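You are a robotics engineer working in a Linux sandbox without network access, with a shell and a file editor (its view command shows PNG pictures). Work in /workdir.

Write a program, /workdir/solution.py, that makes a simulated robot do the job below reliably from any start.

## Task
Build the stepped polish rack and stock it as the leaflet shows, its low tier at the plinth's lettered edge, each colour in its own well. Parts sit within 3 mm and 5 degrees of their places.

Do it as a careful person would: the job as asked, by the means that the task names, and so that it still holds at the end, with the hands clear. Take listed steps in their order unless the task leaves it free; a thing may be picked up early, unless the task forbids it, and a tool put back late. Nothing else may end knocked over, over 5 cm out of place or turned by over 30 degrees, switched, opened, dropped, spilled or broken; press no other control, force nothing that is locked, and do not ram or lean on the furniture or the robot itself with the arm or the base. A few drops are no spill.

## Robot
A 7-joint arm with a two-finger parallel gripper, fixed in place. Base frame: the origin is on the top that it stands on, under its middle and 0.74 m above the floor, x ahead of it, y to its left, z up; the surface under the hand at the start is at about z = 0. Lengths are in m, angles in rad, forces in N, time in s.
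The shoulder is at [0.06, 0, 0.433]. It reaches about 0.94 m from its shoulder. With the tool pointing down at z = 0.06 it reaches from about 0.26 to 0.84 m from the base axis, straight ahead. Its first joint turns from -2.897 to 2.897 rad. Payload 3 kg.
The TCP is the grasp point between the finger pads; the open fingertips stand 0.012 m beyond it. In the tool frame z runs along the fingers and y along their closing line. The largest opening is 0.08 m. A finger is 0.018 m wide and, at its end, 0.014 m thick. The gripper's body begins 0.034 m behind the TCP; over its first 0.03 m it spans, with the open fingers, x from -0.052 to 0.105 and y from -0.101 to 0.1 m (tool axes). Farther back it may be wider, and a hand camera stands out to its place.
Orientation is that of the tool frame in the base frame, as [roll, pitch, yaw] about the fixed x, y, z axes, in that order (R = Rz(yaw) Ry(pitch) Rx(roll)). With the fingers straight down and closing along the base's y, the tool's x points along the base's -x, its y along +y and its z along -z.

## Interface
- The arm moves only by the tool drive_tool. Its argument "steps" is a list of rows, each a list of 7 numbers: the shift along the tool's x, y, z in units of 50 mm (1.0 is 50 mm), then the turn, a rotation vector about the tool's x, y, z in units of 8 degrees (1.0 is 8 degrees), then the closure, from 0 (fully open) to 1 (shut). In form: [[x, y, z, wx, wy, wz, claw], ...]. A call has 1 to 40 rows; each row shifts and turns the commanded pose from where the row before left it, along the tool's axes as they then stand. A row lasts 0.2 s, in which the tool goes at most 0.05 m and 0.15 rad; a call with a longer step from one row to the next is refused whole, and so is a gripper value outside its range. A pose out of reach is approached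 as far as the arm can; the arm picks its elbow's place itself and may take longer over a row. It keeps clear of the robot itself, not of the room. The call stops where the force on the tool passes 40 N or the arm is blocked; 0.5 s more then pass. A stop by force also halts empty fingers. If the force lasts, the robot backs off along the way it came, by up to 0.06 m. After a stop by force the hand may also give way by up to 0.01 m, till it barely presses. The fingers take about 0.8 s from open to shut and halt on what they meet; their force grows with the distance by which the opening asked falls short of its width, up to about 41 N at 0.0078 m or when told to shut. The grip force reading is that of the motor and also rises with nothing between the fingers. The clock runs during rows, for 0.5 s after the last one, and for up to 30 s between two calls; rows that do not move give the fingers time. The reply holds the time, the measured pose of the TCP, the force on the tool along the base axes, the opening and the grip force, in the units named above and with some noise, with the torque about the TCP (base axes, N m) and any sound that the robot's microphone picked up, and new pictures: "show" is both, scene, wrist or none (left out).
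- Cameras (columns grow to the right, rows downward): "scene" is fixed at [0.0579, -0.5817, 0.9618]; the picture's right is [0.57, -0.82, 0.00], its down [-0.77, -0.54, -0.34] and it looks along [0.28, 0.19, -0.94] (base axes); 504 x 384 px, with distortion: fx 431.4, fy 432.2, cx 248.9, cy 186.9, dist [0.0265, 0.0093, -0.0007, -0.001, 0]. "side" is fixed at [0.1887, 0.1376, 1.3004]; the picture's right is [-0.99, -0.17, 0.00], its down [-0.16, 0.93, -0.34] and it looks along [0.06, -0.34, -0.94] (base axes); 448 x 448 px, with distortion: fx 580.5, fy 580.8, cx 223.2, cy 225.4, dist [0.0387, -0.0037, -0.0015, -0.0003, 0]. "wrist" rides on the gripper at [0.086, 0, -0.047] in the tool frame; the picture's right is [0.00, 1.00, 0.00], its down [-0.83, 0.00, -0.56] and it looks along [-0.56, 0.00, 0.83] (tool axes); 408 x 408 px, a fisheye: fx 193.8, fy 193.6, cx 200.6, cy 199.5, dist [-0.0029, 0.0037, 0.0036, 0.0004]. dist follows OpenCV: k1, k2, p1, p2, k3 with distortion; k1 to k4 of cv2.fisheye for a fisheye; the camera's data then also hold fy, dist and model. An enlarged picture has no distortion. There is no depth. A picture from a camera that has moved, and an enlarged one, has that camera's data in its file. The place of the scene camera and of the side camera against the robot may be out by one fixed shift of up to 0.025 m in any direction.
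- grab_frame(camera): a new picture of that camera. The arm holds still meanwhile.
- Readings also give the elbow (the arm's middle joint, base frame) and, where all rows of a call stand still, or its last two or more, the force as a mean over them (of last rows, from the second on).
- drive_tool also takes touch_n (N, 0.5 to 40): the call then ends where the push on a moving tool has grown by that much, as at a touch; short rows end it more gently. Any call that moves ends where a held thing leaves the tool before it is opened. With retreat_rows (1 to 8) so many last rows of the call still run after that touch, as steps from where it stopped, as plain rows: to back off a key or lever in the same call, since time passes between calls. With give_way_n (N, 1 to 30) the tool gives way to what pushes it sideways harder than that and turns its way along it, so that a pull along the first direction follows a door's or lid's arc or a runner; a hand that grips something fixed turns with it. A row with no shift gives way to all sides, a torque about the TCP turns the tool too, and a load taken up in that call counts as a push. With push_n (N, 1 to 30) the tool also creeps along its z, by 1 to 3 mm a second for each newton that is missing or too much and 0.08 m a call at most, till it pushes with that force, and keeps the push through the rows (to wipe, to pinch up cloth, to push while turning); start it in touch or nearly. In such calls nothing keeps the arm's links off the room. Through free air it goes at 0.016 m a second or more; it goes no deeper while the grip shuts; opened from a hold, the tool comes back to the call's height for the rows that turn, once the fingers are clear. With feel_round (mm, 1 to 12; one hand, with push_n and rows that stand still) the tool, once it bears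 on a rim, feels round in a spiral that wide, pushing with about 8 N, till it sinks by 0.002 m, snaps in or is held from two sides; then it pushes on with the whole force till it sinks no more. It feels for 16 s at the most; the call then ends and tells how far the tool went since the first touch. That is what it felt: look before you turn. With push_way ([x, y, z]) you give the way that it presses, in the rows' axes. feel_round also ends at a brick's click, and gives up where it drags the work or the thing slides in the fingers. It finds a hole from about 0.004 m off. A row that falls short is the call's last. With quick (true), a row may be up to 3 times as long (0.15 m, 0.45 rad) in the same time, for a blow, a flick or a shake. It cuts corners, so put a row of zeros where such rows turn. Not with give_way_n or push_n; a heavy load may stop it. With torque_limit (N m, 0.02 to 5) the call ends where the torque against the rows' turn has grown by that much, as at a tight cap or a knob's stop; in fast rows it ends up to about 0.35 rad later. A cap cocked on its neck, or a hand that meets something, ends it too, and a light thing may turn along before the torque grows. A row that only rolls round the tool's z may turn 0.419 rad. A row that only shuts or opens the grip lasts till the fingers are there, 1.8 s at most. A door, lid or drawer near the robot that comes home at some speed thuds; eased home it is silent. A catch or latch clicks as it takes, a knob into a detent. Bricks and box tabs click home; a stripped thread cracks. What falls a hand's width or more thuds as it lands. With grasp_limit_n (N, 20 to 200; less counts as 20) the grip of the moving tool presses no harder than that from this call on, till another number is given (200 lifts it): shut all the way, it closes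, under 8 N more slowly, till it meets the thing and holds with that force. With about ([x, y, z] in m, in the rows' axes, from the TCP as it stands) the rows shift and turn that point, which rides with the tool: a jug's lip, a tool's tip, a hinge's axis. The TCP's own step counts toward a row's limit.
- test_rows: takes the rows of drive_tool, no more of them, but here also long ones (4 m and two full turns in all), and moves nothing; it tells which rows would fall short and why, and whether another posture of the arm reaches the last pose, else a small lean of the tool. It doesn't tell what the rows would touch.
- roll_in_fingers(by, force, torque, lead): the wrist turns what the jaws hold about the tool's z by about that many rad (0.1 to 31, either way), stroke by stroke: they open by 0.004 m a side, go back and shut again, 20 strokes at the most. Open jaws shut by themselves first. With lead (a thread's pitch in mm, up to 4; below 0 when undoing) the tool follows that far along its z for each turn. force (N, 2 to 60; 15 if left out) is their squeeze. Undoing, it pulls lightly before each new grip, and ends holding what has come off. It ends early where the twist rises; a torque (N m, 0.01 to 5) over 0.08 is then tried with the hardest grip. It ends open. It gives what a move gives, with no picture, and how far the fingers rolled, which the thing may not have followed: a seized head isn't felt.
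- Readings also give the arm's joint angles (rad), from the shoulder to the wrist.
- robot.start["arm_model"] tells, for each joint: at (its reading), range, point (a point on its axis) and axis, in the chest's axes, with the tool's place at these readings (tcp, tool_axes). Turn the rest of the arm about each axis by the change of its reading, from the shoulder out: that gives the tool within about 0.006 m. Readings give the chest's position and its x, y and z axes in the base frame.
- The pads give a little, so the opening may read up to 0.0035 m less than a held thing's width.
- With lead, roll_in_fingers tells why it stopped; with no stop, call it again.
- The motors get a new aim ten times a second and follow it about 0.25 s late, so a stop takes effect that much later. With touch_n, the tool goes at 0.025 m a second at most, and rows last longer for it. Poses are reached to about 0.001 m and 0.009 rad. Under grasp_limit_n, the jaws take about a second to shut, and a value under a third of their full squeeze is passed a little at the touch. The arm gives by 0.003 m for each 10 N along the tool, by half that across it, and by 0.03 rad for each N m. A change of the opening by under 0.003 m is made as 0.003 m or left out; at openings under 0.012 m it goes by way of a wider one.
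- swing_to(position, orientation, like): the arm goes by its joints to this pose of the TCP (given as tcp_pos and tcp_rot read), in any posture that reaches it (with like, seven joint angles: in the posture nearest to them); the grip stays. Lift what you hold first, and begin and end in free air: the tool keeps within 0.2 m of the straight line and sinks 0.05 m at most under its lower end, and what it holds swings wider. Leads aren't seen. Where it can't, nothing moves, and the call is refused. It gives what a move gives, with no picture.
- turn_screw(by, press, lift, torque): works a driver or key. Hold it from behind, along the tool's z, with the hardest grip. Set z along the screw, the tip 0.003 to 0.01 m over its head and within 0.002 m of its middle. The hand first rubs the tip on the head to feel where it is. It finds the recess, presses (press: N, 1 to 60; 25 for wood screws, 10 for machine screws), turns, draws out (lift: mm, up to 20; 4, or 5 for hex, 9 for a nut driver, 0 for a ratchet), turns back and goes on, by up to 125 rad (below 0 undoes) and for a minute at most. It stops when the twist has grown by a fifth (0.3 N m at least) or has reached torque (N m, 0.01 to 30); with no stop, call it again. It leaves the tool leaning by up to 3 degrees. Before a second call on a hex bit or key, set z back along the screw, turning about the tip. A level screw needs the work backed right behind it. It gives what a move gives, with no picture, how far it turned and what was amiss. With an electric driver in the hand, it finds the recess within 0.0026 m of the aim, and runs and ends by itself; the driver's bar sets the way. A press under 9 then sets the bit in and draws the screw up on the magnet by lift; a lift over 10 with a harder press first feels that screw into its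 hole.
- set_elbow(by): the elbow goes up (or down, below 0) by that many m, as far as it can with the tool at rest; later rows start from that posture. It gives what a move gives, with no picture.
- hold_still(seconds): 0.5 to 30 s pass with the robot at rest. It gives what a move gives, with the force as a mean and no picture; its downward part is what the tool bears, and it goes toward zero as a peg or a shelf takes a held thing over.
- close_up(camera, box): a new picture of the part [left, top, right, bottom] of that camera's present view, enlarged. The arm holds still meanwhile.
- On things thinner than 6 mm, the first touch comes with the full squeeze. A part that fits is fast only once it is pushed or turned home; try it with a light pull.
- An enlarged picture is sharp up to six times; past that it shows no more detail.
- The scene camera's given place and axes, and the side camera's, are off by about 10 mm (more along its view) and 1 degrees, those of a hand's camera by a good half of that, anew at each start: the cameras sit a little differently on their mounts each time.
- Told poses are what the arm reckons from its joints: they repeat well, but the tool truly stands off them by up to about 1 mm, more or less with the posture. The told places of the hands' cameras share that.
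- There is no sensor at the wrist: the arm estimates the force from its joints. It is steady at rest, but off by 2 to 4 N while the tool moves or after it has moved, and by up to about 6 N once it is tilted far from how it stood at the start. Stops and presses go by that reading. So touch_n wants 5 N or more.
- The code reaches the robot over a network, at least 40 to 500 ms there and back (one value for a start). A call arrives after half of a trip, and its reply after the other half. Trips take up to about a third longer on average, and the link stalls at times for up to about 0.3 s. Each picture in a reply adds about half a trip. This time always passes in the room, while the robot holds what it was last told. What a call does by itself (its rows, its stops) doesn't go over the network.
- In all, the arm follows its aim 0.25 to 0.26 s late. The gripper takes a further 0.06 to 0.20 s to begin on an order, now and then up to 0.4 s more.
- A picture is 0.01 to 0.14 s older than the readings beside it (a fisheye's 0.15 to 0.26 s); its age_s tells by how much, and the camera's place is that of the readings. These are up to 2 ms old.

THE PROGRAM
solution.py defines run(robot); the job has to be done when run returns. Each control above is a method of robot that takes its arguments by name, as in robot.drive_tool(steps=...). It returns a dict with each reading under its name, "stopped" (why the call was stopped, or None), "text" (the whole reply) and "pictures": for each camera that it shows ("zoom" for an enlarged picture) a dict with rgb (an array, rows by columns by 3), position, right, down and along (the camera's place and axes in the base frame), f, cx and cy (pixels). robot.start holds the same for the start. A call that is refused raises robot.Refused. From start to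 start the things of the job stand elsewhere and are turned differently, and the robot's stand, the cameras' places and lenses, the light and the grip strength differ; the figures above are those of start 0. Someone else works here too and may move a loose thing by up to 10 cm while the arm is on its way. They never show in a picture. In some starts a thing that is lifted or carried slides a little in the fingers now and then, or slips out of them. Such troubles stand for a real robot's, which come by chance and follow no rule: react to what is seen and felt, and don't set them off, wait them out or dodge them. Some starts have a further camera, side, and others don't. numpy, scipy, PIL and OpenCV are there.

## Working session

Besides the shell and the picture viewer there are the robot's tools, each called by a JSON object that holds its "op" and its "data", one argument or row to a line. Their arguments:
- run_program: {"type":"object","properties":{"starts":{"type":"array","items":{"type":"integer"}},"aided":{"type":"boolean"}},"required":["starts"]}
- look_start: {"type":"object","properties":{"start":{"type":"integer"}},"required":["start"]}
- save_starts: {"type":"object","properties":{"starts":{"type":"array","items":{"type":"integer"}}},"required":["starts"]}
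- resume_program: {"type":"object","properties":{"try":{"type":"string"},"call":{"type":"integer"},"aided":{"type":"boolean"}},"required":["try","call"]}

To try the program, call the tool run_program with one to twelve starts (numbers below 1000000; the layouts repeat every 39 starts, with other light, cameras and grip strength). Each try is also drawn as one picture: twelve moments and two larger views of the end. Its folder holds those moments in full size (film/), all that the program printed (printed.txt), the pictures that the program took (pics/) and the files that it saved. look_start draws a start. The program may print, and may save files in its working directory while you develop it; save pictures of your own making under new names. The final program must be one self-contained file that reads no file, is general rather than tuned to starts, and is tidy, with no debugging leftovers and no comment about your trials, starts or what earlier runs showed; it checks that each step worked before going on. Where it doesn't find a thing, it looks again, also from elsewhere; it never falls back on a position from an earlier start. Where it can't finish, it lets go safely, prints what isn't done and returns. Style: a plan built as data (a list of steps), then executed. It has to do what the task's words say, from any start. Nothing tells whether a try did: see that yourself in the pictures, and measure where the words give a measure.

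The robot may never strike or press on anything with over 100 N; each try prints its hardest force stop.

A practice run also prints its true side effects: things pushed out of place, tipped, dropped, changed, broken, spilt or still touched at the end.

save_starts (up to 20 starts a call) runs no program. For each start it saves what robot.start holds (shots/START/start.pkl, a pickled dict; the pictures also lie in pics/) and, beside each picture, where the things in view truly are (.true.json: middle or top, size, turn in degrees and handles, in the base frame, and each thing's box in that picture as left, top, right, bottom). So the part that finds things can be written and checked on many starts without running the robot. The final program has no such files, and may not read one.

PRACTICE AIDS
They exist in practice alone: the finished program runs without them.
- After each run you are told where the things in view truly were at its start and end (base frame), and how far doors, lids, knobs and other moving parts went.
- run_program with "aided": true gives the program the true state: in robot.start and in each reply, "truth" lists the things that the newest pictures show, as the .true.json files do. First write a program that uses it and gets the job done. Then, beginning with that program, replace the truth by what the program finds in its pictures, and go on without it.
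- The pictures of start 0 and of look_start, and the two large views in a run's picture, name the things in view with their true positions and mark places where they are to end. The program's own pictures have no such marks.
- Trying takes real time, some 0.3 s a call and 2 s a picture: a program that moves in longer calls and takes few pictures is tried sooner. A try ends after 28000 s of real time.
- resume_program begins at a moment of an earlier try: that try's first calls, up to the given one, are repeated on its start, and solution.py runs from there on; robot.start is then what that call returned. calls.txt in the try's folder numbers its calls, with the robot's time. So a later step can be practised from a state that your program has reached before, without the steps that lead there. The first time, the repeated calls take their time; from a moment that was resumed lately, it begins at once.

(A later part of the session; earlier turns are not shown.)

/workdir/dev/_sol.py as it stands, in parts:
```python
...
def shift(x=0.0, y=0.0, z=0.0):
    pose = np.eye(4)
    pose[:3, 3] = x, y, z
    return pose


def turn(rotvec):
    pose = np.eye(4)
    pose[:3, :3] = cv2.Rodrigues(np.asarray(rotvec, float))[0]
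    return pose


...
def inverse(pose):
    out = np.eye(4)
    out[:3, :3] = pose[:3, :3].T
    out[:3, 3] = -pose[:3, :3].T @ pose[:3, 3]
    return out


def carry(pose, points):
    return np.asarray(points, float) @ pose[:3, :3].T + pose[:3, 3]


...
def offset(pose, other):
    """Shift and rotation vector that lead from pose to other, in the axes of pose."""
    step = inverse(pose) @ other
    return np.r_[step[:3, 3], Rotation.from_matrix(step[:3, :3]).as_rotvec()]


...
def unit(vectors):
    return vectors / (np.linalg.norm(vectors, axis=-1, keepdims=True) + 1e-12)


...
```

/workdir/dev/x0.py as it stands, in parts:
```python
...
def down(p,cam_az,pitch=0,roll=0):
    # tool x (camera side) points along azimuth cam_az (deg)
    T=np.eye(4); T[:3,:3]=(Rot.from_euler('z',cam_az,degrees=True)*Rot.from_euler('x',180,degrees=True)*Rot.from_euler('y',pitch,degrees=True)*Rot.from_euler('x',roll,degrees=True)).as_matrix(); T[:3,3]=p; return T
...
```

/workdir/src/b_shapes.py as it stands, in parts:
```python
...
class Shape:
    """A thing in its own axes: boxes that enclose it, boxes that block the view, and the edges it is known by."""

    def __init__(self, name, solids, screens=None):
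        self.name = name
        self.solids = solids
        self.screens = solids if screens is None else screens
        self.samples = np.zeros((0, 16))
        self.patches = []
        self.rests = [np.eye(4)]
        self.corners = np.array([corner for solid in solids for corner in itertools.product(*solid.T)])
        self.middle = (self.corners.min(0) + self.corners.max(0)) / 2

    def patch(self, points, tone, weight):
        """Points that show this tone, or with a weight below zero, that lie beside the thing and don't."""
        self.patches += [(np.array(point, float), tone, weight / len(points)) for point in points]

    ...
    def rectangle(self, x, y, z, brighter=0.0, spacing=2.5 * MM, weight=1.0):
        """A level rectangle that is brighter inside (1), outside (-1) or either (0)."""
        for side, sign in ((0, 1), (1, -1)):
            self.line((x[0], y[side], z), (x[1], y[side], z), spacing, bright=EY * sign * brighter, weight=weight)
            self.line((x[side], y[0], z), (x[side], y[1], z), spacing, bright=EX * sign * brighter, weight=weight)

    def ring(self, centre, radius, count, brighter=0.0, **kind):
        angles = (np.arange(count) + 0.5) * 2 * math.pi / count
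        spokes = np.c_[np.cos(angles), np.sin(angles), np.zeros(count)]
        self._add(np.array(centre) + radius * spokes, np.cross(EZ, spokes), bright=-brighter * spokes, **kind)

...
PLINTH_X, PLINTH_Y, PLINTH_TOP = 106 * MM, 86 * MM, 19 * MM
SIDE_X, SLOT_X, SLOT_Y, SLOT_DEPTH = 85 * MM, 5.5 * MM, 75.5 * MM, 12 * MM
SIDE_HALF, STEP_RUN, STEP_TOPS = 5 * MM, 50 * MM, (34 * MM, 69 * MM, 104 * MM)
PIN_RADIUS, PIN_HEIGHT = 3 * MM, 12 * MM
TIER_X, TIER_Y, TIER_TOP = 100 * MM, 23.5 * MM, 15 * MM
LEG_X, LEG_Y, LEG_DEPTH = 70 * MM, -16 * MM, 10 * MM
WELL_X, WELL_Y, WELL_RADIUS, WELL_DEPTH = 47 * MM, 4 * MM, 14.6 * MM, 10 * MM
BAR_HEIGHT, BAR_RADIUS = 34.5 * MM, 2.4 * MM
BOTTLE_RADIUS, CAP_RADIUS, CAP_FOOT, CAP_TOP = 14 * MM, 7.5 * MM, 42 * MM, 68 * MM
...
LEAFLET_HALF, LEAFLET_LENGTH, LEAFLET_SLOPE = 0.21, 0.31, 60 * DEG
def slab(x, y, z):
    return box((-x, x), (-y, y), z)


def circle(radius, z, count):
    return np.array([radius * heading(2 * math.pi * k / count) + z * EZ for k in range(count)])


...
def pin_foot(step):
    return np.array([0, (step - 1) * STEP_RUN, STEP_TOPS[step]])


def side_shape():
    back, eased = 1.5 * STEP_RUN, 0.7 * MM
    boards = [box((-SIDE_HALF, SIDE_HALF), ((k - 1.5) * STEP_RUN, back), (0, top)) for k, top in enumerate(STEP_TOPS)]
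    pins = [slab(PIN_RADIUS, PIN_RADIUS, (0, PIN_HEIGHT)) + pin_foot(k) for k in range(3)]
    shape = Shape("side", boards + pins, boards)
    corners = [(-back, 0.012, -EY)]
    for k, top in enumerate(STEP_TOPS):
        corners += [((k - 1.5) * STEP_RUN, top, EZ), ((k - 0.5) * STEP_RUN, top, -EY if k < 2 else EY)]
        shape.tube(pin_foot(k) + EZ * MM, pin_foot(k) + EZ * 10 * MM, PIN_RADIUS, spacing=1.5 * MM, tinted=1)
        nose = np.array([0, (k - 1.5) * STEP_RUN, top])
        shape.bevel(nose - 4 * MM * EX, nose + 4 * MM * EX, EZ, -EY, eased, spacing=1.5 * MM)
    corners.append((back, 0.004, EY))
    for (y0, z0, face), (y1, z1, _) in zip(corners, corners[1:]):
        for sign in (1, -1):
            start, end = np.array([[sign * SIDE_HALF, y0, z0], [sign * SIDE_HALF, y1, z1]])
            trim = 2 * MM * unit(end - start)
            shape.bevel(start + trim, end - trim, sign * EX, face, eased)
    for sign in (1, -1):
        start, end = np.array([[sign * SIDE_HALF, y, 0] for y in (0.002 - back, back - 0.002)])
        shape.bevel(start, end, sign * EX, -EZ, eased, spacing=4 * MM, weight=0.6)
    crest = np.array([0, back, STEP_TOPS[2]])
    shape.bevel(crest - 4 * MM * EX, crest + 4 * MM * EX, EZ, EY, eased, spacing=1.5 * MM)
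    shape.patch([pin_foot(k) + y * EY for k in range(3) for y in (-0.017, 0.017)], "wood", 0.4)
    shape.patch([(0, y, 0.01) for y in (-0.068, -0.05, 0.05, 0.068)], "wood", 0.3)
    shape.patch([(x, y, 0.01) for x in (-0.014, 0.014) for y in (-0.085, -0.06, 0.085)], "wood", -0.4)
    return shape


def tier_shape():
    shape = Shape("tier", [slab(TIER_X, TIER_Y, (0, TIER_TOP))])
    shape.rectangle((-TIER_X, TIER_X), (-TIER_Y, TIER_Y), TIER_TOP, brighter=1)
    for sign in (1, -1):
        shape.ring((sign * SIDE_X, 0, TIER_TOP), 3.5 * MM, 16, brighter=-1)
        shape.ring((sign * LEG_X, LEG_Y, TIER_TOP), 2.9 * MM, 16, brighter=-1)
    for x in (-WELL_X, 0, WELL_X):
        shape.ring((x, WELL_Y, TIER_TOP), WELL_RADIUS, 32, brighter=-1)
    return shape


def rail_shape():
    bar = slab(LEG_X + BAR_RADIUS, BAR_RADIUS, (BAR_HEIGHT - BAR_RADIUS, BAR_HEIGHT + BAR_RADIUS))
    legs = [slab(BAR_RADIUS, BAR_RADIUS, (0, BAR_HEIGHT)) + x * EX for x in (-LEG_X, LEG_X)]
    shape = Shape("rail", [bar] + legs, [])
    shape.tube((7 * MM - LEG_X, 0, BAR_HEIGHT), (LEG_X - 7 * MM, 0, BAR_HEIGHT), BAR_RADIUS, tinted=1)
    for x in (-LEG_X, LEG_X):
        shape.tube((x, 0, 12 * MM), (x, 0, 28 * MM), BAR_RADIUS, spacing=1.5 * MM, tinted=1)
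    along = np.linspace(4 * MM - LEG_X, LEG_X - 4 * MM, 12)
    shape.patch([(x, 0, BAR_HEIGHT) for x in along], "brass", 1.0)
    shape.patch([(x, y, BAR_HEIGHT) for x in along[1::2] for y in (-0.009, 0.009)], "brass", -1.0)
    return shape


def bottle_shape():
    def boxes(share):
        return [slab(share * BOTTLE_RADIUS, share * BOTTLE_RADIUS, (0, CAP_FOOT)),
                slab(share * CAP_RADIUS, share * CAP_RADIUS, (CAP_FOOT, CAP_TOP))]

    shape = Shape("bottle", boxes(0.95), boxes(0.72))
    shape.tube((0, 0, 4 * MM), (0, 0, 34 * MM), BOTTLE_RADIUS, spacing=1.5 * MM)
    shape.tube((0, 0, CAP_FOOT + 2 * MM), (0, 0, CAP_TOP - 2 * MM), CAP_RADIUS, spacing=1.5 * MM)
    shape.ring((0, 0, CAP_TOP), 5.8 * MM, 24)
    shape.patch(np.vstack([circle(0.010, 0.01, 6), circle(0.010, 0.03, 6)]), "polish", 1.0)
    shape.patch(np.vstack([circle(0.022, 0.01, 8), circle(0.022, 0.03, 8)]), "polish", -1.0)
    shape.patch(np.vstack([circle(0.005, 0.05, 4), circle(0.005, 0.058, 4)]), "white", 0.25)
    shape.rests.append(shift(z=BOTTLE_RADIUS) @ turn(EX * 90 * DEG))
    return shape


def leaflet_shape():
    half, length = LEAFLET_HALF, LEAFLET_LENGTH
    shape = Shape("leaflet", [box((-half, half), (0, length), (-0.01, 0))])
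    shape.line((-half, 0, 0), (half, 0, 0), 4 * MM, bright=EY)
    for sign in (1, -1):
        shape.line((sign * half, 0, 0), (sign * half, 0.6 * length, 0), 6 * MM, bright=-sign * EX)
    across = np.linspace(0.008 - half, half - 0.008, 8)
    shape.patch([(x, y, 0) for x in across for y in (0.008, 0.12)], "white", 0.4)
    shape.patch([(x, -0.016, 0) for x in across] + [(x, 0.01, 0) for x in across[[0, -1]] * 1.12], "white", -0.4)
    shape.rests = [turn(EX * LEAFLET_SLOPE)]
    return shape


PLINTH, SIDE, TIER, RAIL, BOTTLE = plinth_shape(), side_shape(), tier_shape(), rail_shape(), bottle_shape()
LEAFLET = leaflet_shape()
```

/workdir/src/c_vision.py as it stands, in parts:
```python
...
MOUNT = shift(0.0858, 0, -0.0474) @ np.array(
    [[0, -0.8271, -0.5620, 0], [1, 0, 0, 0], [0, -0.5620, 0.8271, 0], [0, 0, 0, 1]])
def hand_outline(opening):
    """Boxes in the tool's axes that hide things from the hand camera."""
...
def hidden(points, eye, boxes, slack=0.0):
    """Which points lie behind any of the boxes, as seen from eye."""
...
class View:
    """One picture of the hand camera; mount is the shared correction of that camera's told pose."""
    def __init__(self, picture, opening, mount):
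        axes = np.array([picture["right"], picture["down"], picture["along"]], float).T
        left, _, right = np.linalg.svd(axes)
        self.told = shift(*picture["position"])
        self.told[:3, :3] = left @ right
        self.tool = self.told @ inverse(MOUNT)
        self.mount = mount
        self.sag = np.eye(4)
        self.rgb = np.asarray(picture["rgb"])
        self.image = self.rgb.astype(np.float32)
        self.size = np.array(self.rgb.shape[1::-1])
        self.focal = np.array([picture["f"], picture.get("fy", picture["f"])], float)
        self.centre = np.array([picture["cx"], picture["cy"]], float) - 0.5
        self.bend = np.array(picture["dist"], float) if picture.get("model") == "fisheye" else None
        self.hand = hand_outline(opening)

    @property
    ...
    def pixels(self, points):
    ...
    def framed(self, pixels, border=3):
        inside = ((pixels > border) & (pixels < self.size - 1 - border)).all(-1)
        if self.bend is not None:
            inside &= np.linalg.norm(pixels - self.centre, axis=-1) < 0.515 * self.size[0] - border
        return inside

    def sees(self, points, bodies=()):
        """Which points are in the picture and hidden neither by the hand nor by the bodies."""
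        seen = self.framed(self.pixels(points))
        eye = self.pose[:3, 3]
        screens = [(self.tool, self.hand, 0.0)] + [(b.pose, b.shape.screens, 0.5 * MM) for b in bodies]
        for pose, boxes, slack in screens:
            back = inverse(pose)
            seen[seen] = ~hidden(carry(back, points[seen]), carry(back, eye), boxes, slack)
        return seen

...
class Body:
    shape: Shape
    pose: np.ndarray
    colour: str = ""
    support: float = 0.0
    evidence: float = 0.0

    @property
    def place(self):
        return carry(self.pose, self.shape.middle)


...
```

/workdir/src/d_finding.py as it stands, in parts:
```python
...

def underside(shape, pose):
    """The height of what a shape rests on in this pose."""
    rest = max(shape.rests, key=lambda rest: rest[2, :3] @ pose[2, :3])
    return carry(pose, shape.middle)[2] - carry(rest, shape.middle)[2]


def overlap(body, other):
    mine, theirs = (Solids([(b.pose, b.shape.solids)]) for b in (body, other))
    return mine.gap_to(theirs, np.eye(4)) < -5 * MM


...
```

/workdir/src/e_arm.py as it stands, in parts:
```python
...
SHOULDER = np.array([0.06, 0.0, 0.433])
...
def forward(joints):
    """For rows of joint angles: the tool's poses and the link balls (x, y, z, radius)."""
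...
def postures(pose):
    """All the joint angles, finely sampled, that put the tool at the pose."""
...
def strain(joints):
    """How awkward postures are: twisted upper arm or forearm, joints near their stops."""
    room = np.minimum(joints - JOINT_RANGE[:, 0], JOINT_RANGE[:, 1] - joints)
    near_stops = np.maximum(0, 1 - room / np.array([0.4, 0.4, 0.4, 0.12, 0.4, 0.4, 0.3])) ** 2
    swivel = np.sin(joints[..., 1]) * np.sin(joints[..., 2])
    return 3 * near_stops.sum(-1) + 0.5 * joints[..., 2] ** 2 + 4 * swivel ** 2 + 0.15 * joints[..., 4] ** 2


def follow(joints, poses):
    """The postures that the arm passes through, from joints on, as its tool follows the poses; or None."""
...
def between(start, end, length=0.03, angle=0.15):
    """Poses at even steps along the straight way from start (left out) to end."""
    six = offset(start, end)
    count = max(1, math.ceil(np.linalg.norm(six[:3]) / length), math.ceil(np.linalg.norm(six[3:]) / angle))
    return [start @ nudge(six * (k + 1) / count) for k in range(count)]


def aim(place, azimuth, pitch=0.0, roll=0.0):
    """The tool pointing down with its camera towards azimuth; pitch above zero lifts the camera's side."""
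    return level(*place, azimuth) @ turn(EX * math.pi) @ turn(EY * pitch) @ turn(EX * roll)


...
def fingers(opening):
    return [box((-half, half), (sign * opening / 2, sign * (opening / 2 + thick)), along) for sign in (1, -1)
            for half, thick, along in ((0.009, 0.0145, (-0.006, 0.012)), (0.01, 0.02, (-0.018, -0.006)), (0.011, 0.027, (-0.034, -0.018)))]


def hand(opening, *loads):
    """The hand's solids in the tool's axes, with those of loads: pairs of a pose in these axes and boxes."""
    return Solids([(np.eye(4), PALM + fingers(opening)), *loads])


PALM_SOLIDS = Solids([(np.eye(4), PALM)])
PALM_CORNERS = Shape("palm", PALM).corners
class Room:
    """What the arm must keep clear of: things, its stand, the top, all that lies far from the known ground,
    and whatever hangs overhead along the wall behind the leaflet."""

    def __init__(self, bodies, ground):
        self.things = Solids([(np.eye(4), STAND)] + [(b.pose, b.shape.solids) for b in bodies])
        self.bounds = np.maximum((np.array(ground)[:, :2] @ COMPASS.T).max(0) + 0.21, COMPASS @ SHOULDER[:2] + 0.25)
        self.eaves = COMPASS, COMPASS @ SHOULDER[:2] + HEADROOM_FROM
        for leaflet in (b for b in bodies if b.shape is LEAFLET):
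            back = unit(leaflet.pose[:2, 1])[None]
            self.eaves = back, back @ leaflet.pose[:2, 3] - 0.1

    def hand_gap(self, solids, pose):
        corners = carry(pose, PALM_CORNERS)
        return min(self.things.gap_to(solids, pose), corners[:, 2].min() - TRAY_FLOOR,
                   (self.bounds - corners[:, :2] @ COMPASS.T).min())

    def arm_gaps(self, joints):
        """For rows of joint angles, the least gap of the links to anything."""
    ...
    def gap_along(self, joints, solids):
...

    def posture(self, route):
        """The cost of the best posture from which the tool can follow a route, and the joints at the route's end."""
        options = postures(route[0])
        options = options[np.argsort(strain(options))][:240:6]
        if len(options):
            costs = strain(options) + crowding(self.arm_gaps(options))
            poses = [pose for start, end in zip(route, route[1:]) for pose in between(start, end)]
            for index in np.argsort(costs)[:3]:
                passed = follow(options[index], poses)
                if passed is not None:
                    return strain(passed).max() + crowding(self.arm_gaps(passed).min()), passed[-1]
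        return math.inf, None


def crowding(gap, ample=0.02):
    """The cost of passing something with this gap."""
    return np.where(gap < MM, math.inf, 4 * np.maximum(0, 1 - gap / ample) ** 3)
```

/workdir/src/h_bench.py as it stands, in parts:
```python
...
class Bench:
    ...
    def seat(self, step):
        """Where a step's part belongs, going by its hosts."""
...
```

```bash
cd /workdir
python3 - <<'E'
p='src/b_shapes.py'; s=open(p).read()
s=s.replace('''        self.rests = [np.eye(4)]
        self.corners = np.array([corner for solid in solids for corner in itertools.product(*solid.T)])
        self.middle = (self.corners.min(0) + self.corners.max(0)) / 2
''','''        self.rests, self.falls = [np.eye(4)], []
        self.corners = np.array([corner for solid in solids for corner in itertools.product(*solid.T)])
        self.middle = (self.corners.min(0) + self.corners.max(0)) / 2

    def underside(self, pose):
        return carry(pose, self.corners)[:, 2].min()

    def lowered(self, pose, floor=0.0):
        """The pose moved up or down till the shape just touches a floor."""
        return shift(z=floor - self.underside(pose)) @ pose
''')
s=s.replace('''"""A thing in its own axes: boxes that enclose it, boxes that block the view, and the edges it is known by."""''',
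'''"""A thing in its own axes: boxes that enclose it, boxes that block the view, the edges it is known by,
    the ways it usually rests, and the further ways it may lie after a fall."""''')
s=s.replace('''    shape.patch([(x, y, 0.01) for x in (-0.014, 0.014) for y in (-0.085, -0.06, 0.085)], "wood", -0.4)
''','''    shape.patch([(x, y, 0.01) for x in (-0.014, 0.014) for y in (-0.085, -0.06, 0.085)], "wood", -0.4)
    shape.falls = [shape.lowered(turn(EY * angle * DEG)) for angle in (90, -90)]
''')
s=s.replace('''        shape.ring((x, WELL_Y, TIER_TOP), WELL_RADIUS, 32, brighter=-1)
''','''        shape.ring((x, WELL_Y, TIER_TOP), WELL_RADIUS, 32, brighter=-1)
    shape.rectangle((-TIER_X, TIER_X), (-TIER_Y, TIER_Y), 0, spacing=4 * MM, weight=0.3)
    for x in (-SIDE_X, SIDE_X):
        shape.ring((x, 0, 0), 3.5 * MM, 16, brighter=-1, weight=0.3)
    shape.falls = [shape.lowered(turn(EX * angle * DEG)) for angle in (180, 90, -90)]
''')
s=s.replace('''"brass", -1.0)
''','''"brass", -1.0)
    shape.falls = [shape.lowered(turn(EX * 90 * DEG))]
''')
s=s.replace('''    shape.rests.append(shift(z=BOTTLE_RADIUS) @ turn(EX * 90 * DEG))
''','''    shape.corners = np.vstack([circle(BOTTLE_RADIUS, 0, 24), circle(BOTTLE_RADIUS, CAP_FOOT, 24), circle(CAP_RADIUS, CAP_TOP, 24)])
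    shape.rests.append(shape.lowered(turn(EX * 90 * DEG)))
''')
s=s.replace('''    shape.rests = [turn(EX * LEAFLET_SLOPE)]
''','''    shape.corners = shape.corners * (1, 1, 0)
    shape.rests = [turn(EX * LEAFLET_SLOPE)]
''')
s=s.replace('''LEAFLET = leaflet_shape()''','''LEAFLET = leaflet_shape()
HOLDER = Shape("holder", [slab(0.01, 0.05, (0, 0.015))])''')
open(p,'w').write(s)

p='src/c_vision.py'; s=open(p).read()
s=s.replace('''        self.hand = hand_outline(opening)
''','''        self.screens = [(self.tool, hand_outline(opening), 0.0)]
''')
s=s.replace('''        screens = [(self.tool, self.hand, 0.0)] + [(b.pose, b.shape.screens, 0.5 * MM) for b in bodies]
        for pose, boxes, slack in screens:
''','''        for pose, boxes, slack in self.screens + [(b.pose, b.shape.screens, 0.5 * MM) for b in bodies]:
''')
s=s.replace('''    evidence: float = 0.0

''','''    evidence: float = 0.0
    views: tuple = ()
    astray: bool = False

''')
open(p,'w').write(s)

p='src/d_finding.py'; s=open(p).read()
a=s.index('def underside'); b=s.index('def overlap')
s=s[:a]+s[b:]
open(p,'w').write(s)

p='src/e_arm.py'; s=open(p).read()
s=s.replace('''((0.009, 0.0145, (-0.006, 0.012)),''','''((0.008, 0.0142, (-0.006, 0.011)),''')
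s=s.replace('''PALM_SOLIDS = Solids''','''def fingertips(opening):
    return np.array(list(itertools.product((-0.009, 0.009), (-opening / 2 - 0.014, opening / 2 + 0.014), [0.012])))


PALM_SOLIDS = Solids''')
a=s.index('    def posture(self, route):'); b=s.index('def crowding')
s=s[:a]+'''    def posture(self, route, near=None):
        """The cost of the best posture from which the tool can follow a route, and the joints at the route's end."""
        def effort(joints):
            return strain(joints) + (0 if near is None else 0.08 * np.abs(joints - near).sum(-1))

        options = postures(route[0])
        options = options[np.argsort(effort(options))][:360:6]
        best = math.inf, None
        if len(options):
            costs = effort(options) + crowding(self.arm_gaps(options))
            poses = [pose for start, end in zip(route, route[1:]) for pose in between(start, end)]
            for index in np.argsort(costs)[:3]:
                passed = follow(options[index], poses) if costs[index] < best[0] - 0.5 else None
                cost = math.inf if passed is None else effort(passed).max() + crowding(self.arm_gaps(passed).min())
                if cost < best[0]:
                    best = float(cost), passed[-1]
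        return best


'''+s[b:]
open(p,'w').write(s)
E
cat > src/f_control.py <<'E'


# ---------------------------------------------------------------- commanding the robot

WIDEST = 0.08


class Trouble(Exception):
    """Something did not go as planned; the step that met it is tried again."""


class Arm:
    """The robot's controls in terms of poses, with its latest readings."""

    def __init__(self, robot):
        self.robot = robot
        self.mount = Body(None, np.eye(4))
        self.claw = 0.0
        self.holding = None
        self._note(robot.start, None)

    def _note(self, reply, goal):
        self.pose = shift(*reply["tcp_pos"])
        self.pose[:3, :3] = Rotation.from_euler("xyz", reply["tcp_rot"]).as_matrix()
        self.joints = np.array(reply["joint angles"], float)
        self.opening = float(reply["gripper_width"])
        self.stopped = reply["stopped"]
        self.goal = self.pose if goal is None or self.stopped else goal
        if self.holding is not None and (self.opening < self.holding / 3 or "left the tool" in (self.stopped or "")):
            self.holding = None
            raise Trouble("the part slipped out of the fingers")
        return not self.stopped

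    def swing(self, joints, pose=None, splits=2):
        """Goes by the joints to a posture, in halves if the robot finds the arc too wide."""
        pose = forward(joints)[0][0] if pose is None else pose
        angles = Rotation.from_matrix(pose[:3, :3]).as_euler("xyz")
        try:
            reply = self.robot.swing_to(position=pose[:3, 3].tolist(), orientation=angles.tolist(), like=joints.tolist())
        except self.robot.Refused as refusal:
            if not splits:
                raise Trouble(f"the arm refused to swing ({refusal})") from refusal
            return self.swing((self.joints + joints) / 2, None, splits - 1) and self.swing(joints, pose, splits - 1)
        return self._note(reply, pose)

    def drive(self, *route, stride=0.025, **options):
        """Moves straight from pose to pose; tells whether the tool got through without a stop."""
        poses = [self.goal]
        for pose in route:
            if max(gap(poses[-1], pose)) > 0.02 * MM:
                poses += between(poses[-1], pose, stride, 4 * stride)
        rows = [offset(a, b) / np.repeat([0.05, 8 * DEG], 3) for a, b in zip(poses, poses[1:])]
        for first in range(0, len(rows), 40):
            steps = [row.tolist() + [self.claw] for row in rows[first:first + 40]]
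            if not self._note(self.robot.drive_tool(steps=steps, **options), poses[first + len(steps)]):
                return False
        return True

    def move(self, *route, **options):
        """Like drive, where a stop means trouble."""
        if not self.drive(*route, **options):
            raise Trouble(f"the hand was held up ({self.stopped})")

    def set_fingers(self, opening):
        claw, self.holding = float(np.clip(1 - opening / WIDEST, 0, 1)), None
        if claw != self.claw:
            self.claw = claw
            self._note(self.robot.drive_tool(steps=[[0.0] * 6 + [claw]]), self.goal)

    def look(self, points=(), field=0.07):
        """A whole picture, then enlarged ones that cover the points with fields about that wide."""
        self._note(self.robot.hold_still(seconds=0.5), self.goal)
        whole = View(self.robot.grab_frame(camera="wrist")["pictures"]["wrist"], self.opening, self.mount)
        return [whole] + self.zoom(whole, points, field)

    def zoom(self, whole, points, field=0.07):
        views = []
        for point in points:
            pixel = whole.pixels(point)
            if whole.framed(pixel, 10) and not any(view.framed(view.pixels(point), 70) for view in views):
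                half = np.clip(whole.focal[0] * field / 2 / np.linalg.norm(point - whole.pose[:3, 3]), 30, 75)
                centre = np.clip(pixel, half, whole.size - half)
                reply = self.robot.close_up(camera="wrist", box=[int(v) for v in np.r_[centre - half, centre + half]])
                views.append(View(reply["pictures"]["zoom"], self.opening, self.mount))
        return views
E
cat > src/g_plan.py <<'E'


# ---------------------------------------------------------------- ways to hold the parts

@dataclass(eq=False)
class Grasp:
    """The tool's pose in a part's axes, the width it holds, the opening it comes with, and what speaks against it."""
    pose: np.ndarray
    width: float
    opening: float
    cost: float
    rough: bool = False


@dataclass(eq=False)
class Kind:
    """How one kind of part is handled: its grasps, the turns that leave it alike, how deep it goes in,
    where it waits over its seat, and its points that are worth a close look."""
    shape: Shape
    grasps: list
    twins: list
    depth: float
    hover: tuple
    marks: list


def spins(count):
    return [turn(EZ * 2 * math.pi * k / count) for k in range(count)]


def leaning(place, azimuth, pitch=0, roll=0):
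    return aim(place, azimuth * DEG, pitch * DEG, roll * DEG)


def grazing(rest, point, azimuth, pitch, clear):
    """The tool, in the axes of a resting part, with its lowest fingertips at a point but just clear of the floor."""
    tool = leaning((0, 0, 0), azimuth, pitch)
    tip = carry(tool, (-0.009 * np.clip(pitch / 15, -1, 1), 0, 0.012))
    tool[:3, 3] = *(carry(rest, point) - tip)[:2], clear - carry(tool, fingertips(0))[:, 2].min()
    return inverse(rest) @ tool


def raising(rest, point, foot, pitch, clear):
    """A grazing tool that leans so that the lying part can be stood up with the direction foot pointing down."""
    azimuth = math.atan2(*(rest[:3, :3] @ foot)[1::-1]) / DEG
    return grazing(rest, point, azimuth + 180 * (pitch < 0), pitch, clear)


def side_grasps():
    by_faces = [Grasp(leaning((0, 0.034, 0.088), azimuth, pitch), 2 * SIDE_HALF, 0.024, cost + (pitch / 25) ** 2)
                for azimuth, cost in ((-90, 0), (90, 1.5)) for pitch in (0, 10, -10, 20, -20, 30, -30)]
    return by_faces + [Grasp(raising(rest, (0, STEP_RUN, 0.086), -EZ, pitch, MM), STEP_RUN, 0.062, cost)
                       for rest in SIDE.falls for pitch, cost in ((-32, 4), (45, 5), (35, 6))]


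def tier_grasps():
    across = [Grasp(grazing(np.eye(4), (x * MM, 0, 0), azimuth, pitch, MM), 2 * TIER_Y, 0.053, (x / 30) ** 2 + (pitch / 15) ** 2)
              for x in (0, 20, -20, 40, -40) for azimuth in (0, 180) for pitch in (0, 12, -12, 25)]
    by_wells = [Grasp(leaning((0, WELL_Y, TIER_TOP - (8.5 - abs(pitch) / 8) * MM), azimuth, pitch) @ shift(z=-0.012),
                      0.067, 0.076, 4 + (pitch / 30) ** 2, abs(pitch) > 10)
                for azimuth in (-90, 90) for pitch in (0, 8, -8, -15, -20, -25, -30)]
    by_an_end = [Grasp(raising(rest, (0.08 * end, 0, 0), -end * EX, pitch, MM), width, width + 0.01, 8, True)
                 for rest, width in zip(TIER.rests + TIER.falls, [2 * TIER_Y] * 2 + [TIER_TOP] * 2)
                 for end in (1, -1) for pitch in (45, -35)]
    return across + by_wells + by_an_end


def rail_grasps():
    by_bar = [Grasp(leaning((x * MM, 0, BAR_HEIGHT), 0, 0, roll), 2 * BAR_RADIUS, 0.014, (x / 40) ** 2 + (roll / 30) ** 2)
              for x in range(-45, 46, 15) for roll in (0, 5, -5, 10, -10, 16, -16, 22, -22, 30, -30)]
    return by_bar + [Grasp(raising(RAIL.falls[0], (x, 0, 0.023), -EZ, pitch, 0.2 * MM), 2 * BAR_RADIUS, 0.016, cost)
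                     for x in (-LEG_X, LEG_X) for pitch, cost in ((-33, 4), (45, 6))]


def bottle_grasps():
    return ([Grasp(leaning((0, 0, 0.057), 0, pitch), 2 * CAP_RADIUS, 0.025, (pitch / 30) ** 2, pitch < -12)
             for pitch in (0, 15, -10, 30, -25)]
            + [Grasp(raising(BOTTLE.rests[1], (0, 0, 0.052), -EZ, pitch, 1.5 * MM), 2 * CAP_RADIUS, 0.028, cost, True)
               for pitch, cost in ((45, 3), (-33, 4))])


SIDES = Kind(SIDE, side_grasps(), spins(1), SLOT_DEPTH, (0.03, 0, 0.025), [pin_foot(0), pin_foot(1)])
TIERS = Kind(TIER, tier_grasps(), spins(1), PIN_HEIGHT, (0, -0.01, 0.04), [(x, 0, TIER_TOP) for x in (-0.075, 0.075)])
RAILS = Kind(RAIL, rail_grasps(), spins(2), LEG_DEPTH, (0, 0, 0.022), [(x, 0, 0.015) for x in (-LEG_X, LEG_X)])
BOTTLES = Kind(BOTTLE, bottle_grasps(), spins(24), WELL_DEPTH, (0, 0, 0.025), [(0, 0, 0.03)])


# ---------------------------------------------------------------- the plan

@dataclass(eq=False)
class Step:
    """A part to be fitted. Each mate names a host, a point of the host, and the point of the part that goes there."""
    name: str
    kind: Kind
    mates: list
    colour: str = ""

    @property
    def sort(self):
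        return self.kind.shape, self.colour

    @property
    def hosts(self):
        return list(dict.fromkeys(host for host, _, _ in self.mates))


TIER_NAMES = ["low tier", "middle tier", "top tier"]
SIDE_PLACES = {"left side": -SIDE_X, "right side": SIDE_X}
COLOURS = [["red", "orange", "yellow"], ["green", "teal", "blue"], ["purple", "pink", "black"]]

PLAN = (
    [Step(name, SIDES, [("plinth", (x, y, PLINTH_TOP - SLOT_DEPTH), (0, y, 0)) for y in (-0.06, 0.06)])
     for name, x in SIDE_PLACES.items()]
    + [Step(tier, TIERS, [(side, pin_foot(k), (x, 0, 0)) for side, x in SIDE_PLACES.items()])
       for k, tier in enumerate(TIER_NAMES)]
    + [Step(f"rail of the {tier}", RAILS, [(tier, (x, LEG_Y, TIER_TOP - LEG_DEPTH), (x, 0, 0)) for x in (-LEG_X, LEG_X)])
       for tier in TIER_NAMES]
    + [Step(f"{colour} bottle", BOTTLES, [(tier, (x, WELL_Y, TIER_TOP - WELL_DEPTH), (0, 0, 0))], colour)
       for tier, row in zip(TIER_NAMES, COLOURS) for x, colour in zip((-WELL_X, 0, WELL_X), row)]
)
E
cat > src/i_routes.py <<'E'


# ---------------------------------------------------------------- choosing grasps, routes and viewpoints

@dataclass(eq=False)
class Leg:
    """One end of a transfer: the part's pose there, the tool's way out as shifts, and the joints at its end."""
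    pose: np.ndarray
    way: list
    cost: float
    joints: np.ndarray = None


@dataclass(eq=False)
class Transfer:
    part: Body
    grasp: Grasp
    take: Leg
    put: Leg

    @property
    def cost(self):
        return self.grasp.cost + self.take.cost + self.put.cost


def along(way, pose):
    return [shift(*step) @ pose for step in way]


def backed_off(tool, distance=0.032):
    """The tool drawn back as steeply as the plane of its pads allows."""
    return shift(*distance * unit(EZ - tool[2, 1] * tool[:3, 1])) @ tool


def legs(kind, grasp, poses, ways, room):
    """The legs that the hand has room for, the cheapest first."""
    bare, laden = hand(grasp.opening), hand(grasp.width, (inverse(grasp.pose), kind.shape.solids))
    found = []
    for pose in poses:
        tool = pose @ grasp.pose
        if tool[2, 2] > -0.45 or carry(tool, fingertips(grasp.opening))[:, 2].min() < kind.shape.underside(pose) - 0.5 * MM:
            continue
        at_part = crowding(min(room.hand_gap(bare, tool), room.hand_gap(bare, backed_off(tool))), 0.012)
        at_part += 4 * sum(np.abs(offset(tool, balk) / (10 * MM, 10 * MM, 20 * MM, 0.1, 0.1, 0.2)).max() < 1 for balk in room.balks)
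        for extra, way in ways if at_part < math.inf else []:
            route = along(way, tool)
            passed = between(route[1], route[-1], 0.02)
            cost = extra + max(at_part, crowding(min(room.hand_gap(laden, p) for p in passed) + MM, 0.008))
            found.append(Leg(pose, way, float(cost)))
            if cost <= extra + at_part:
                break
    return sorted((leg for leg in found if leg.cost < math.inf), key=lambda leg: leg.cost)


def best_leg(options, grasp, room, near, limit=math.inf):
    """The leg that is cheapest, and under a limit, once the arm's posture counts too; or None."""
    best = None
    for leg in options:
        if leg.cost >= limit:
            break
        cost, joints = room.posture(along(leg.way, leg.pose @ grasp.pose), near)
        if leg.cost + cost < limit:
            best, limit = Leg(leg.pose, leg.way, leg.cost + cost, joints), leg.cost + cost - 0.1
    return best


def ways_out(kind, place):
    """Straight up, or up a little and then away from the robot or towards it; each with its cost."""
    up, outward = (kind.depth + 0.008) * EZ, unit((place - SHOULDER) * (1, 1, 0))
    return [(cost, [0 * up, up, up + rise * EZ + out * outward]) for cost, rise, out in
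            ((0, 0.04, 0), (0.5, 0.04, 0.04), (1, 0.03, 0.08), (1, 0.04, -0.05))]


def ways_in(step, seat):
    """From the seat up to where the part waits: inward of its mates, so that the camera sees them."""
    kind = step.kind
    inward = -np.sign(np.mean([point[0] for _, point, _ in step.mates]))
    hover = seat[:3, :3] @ (np.array(kind.hover) * (inward, 1, 1)) + kind.depth * EZ
    return [(0, [0 * EZ, hover[2] * EZ, hover]), (1, [0 * EZ, (kind.depth + 0.012) * EZ])]


def best_transfer(bench, kind, parts, targets, put_ways, joints, rough):
    """The cheapest way to bring one of the parts to one of the target poses, or None."""
    targets = [target @ twin for target in targets for twin in kind.twins]
    rooms = {part: bench.room(part) for part in parts}
    best, limit = None, math.inf
    for grasp, part in itertools.product(sorted(kind.grasps, key=lambda grasp: grasp.cost), parts):
        if grasp.cost < limit and (rough or not grasp.rough):
            room = rooms[part]
            takes = legs(kind, grasp, [part.pose @ twin for twin in kind.twins], ways_out(kind, part.place), room)
            puts = legs(kind, grasp, targets, put_ways, room) if takes else []
            take = best_leg(takes, grasp, room, joints, limit - grasp.cost - puts[0].cost) if puts else None
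            put = best_leg(puts, grasp, room, take.joints, limit - grasp.cost - take.cost) if take else None
            if put:
                best = Transfer(part, grasp, take, put)
                limit = best.cost - 0.1
    return best


def rises(room, solids, pose, joints):
    """Heights to which the tool can go straight up, with its poses and the joints there."""
    found = [(0.0, pose, joints)]
    near = min(room.gap_along(joints[None], solids), 0.01)
    for height in (0.025, 0.05, 0.08, 0.12, 0.17, 0.24):
        passed = follow(found[-1][2], between(found[-1][1], shift(z=height) @ pose))
        if passed is None or room.gap_along(passed, solids) < near - MM:
            break
        found.append((height, shift(z=height) @ pose, passed[-1]))
    return found


def perch(joints):
    """A posture with the hand high and pointing down, on the same bearing as these joints give."""
    tool = forward(joints)[0][0]
    bearing = math.atan2(*(tool[:2, 3] - SHOULDER[:2])[::-1])
    return np.array([bearing, -0.3, 0, 2.25, 0, 1.19, joints[6]])


def passage(room, solids, start, start_joints, end, end_joints, ample=0.028):
    """The lowest roomy passage between two poses: its gap, the poses at which it begins and ends to swing,
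    and the postures that it swings to."""
    pairs = itertools.product(rises(room, solids, start, start_joints), rises(room, solids, end, end_joints))
    pairs = sorted(pairs, key=lambda pair: pair[0][0] + pair[1][0])
    best = (-math.inf,)
    for perched, ((_, here, first), (_, there, last)) in itertools.product((False, True), pairs):
        stops = [first, perch(first), perch(last), last] if perched else [first, last]
        passed = np.vstack([np.linspace(a, b, 2 + int(np.abs(b - a).max() / 0.05)) for a, b in zip(stops, stops[1:])])
        clear = room.arm_gaps(passed).min() + 0.015
        for pose in forward(passed)[0]:
            if clear > best[0]:
                clear = min(clear, room.hand_gap(solids, pose))
        if clear > best[0] + 2 * MM:
            best = (clear, here, there, stops[1:])
        if clear > ample:
            break
    return best


def viewpoint(room, solids, target, eyes, screens, near):
    """The best tool pose and joints from which the camera, at one of the eyes (cost, place), sees the target; or None."""
    options = []
    for (extra, eye), azimuth, pitch in itertools.product(eyes, range(0, 360, 20), (0, 20, -20)):
        tool = leaning((0, 0, 0), azimuth, pitch)
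        tool[:3, 3] = eye - carry(tool, MOUNT[:3, 3])
        sight = unit(carry(inverse(tool @ MOUNT), target))
        if sight[2] > 0.75 and sight[1] < 0.2 and not any(
                hidden(carry(inverse(b.pose), [target]), carry(inverse(b.pose), eye), b.shape.screens, MM)[0] for b in screens):
            options.append((extra + 4 * (1 - sight[2]) + (pitch / 40) ** 2 + crowding(room.hand_gap(solids, tool) - 0.01), tool))
    best, least = None, math.inf
    for cost, tool in sorted(options, key=lambda option: option[0]):
        if cost >= least:
            break
        strained, joints = room.posture([tool], near)
        if cost + strained < least:
            best, least = (tool, joints), cost + strained
    return best
E
python3 - <<'E'
p='/workdir/src/e_arm.py'; s=open(p).read()
s=s.replace('''    def __init__(self, bodies, ground):
''','''    def __init__(self, bodies, ground, balks):
        self.balks = balks
''')
s=s.replace('''    and whatever hangs overhead along the wall behind the leaflet."""''','''    and whatever hangs overhead along the wall behind the leaflet. Balks are tool poses that did not work out."""''')
open(p,'w').write(s)
E
```

```text
(no output)
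```

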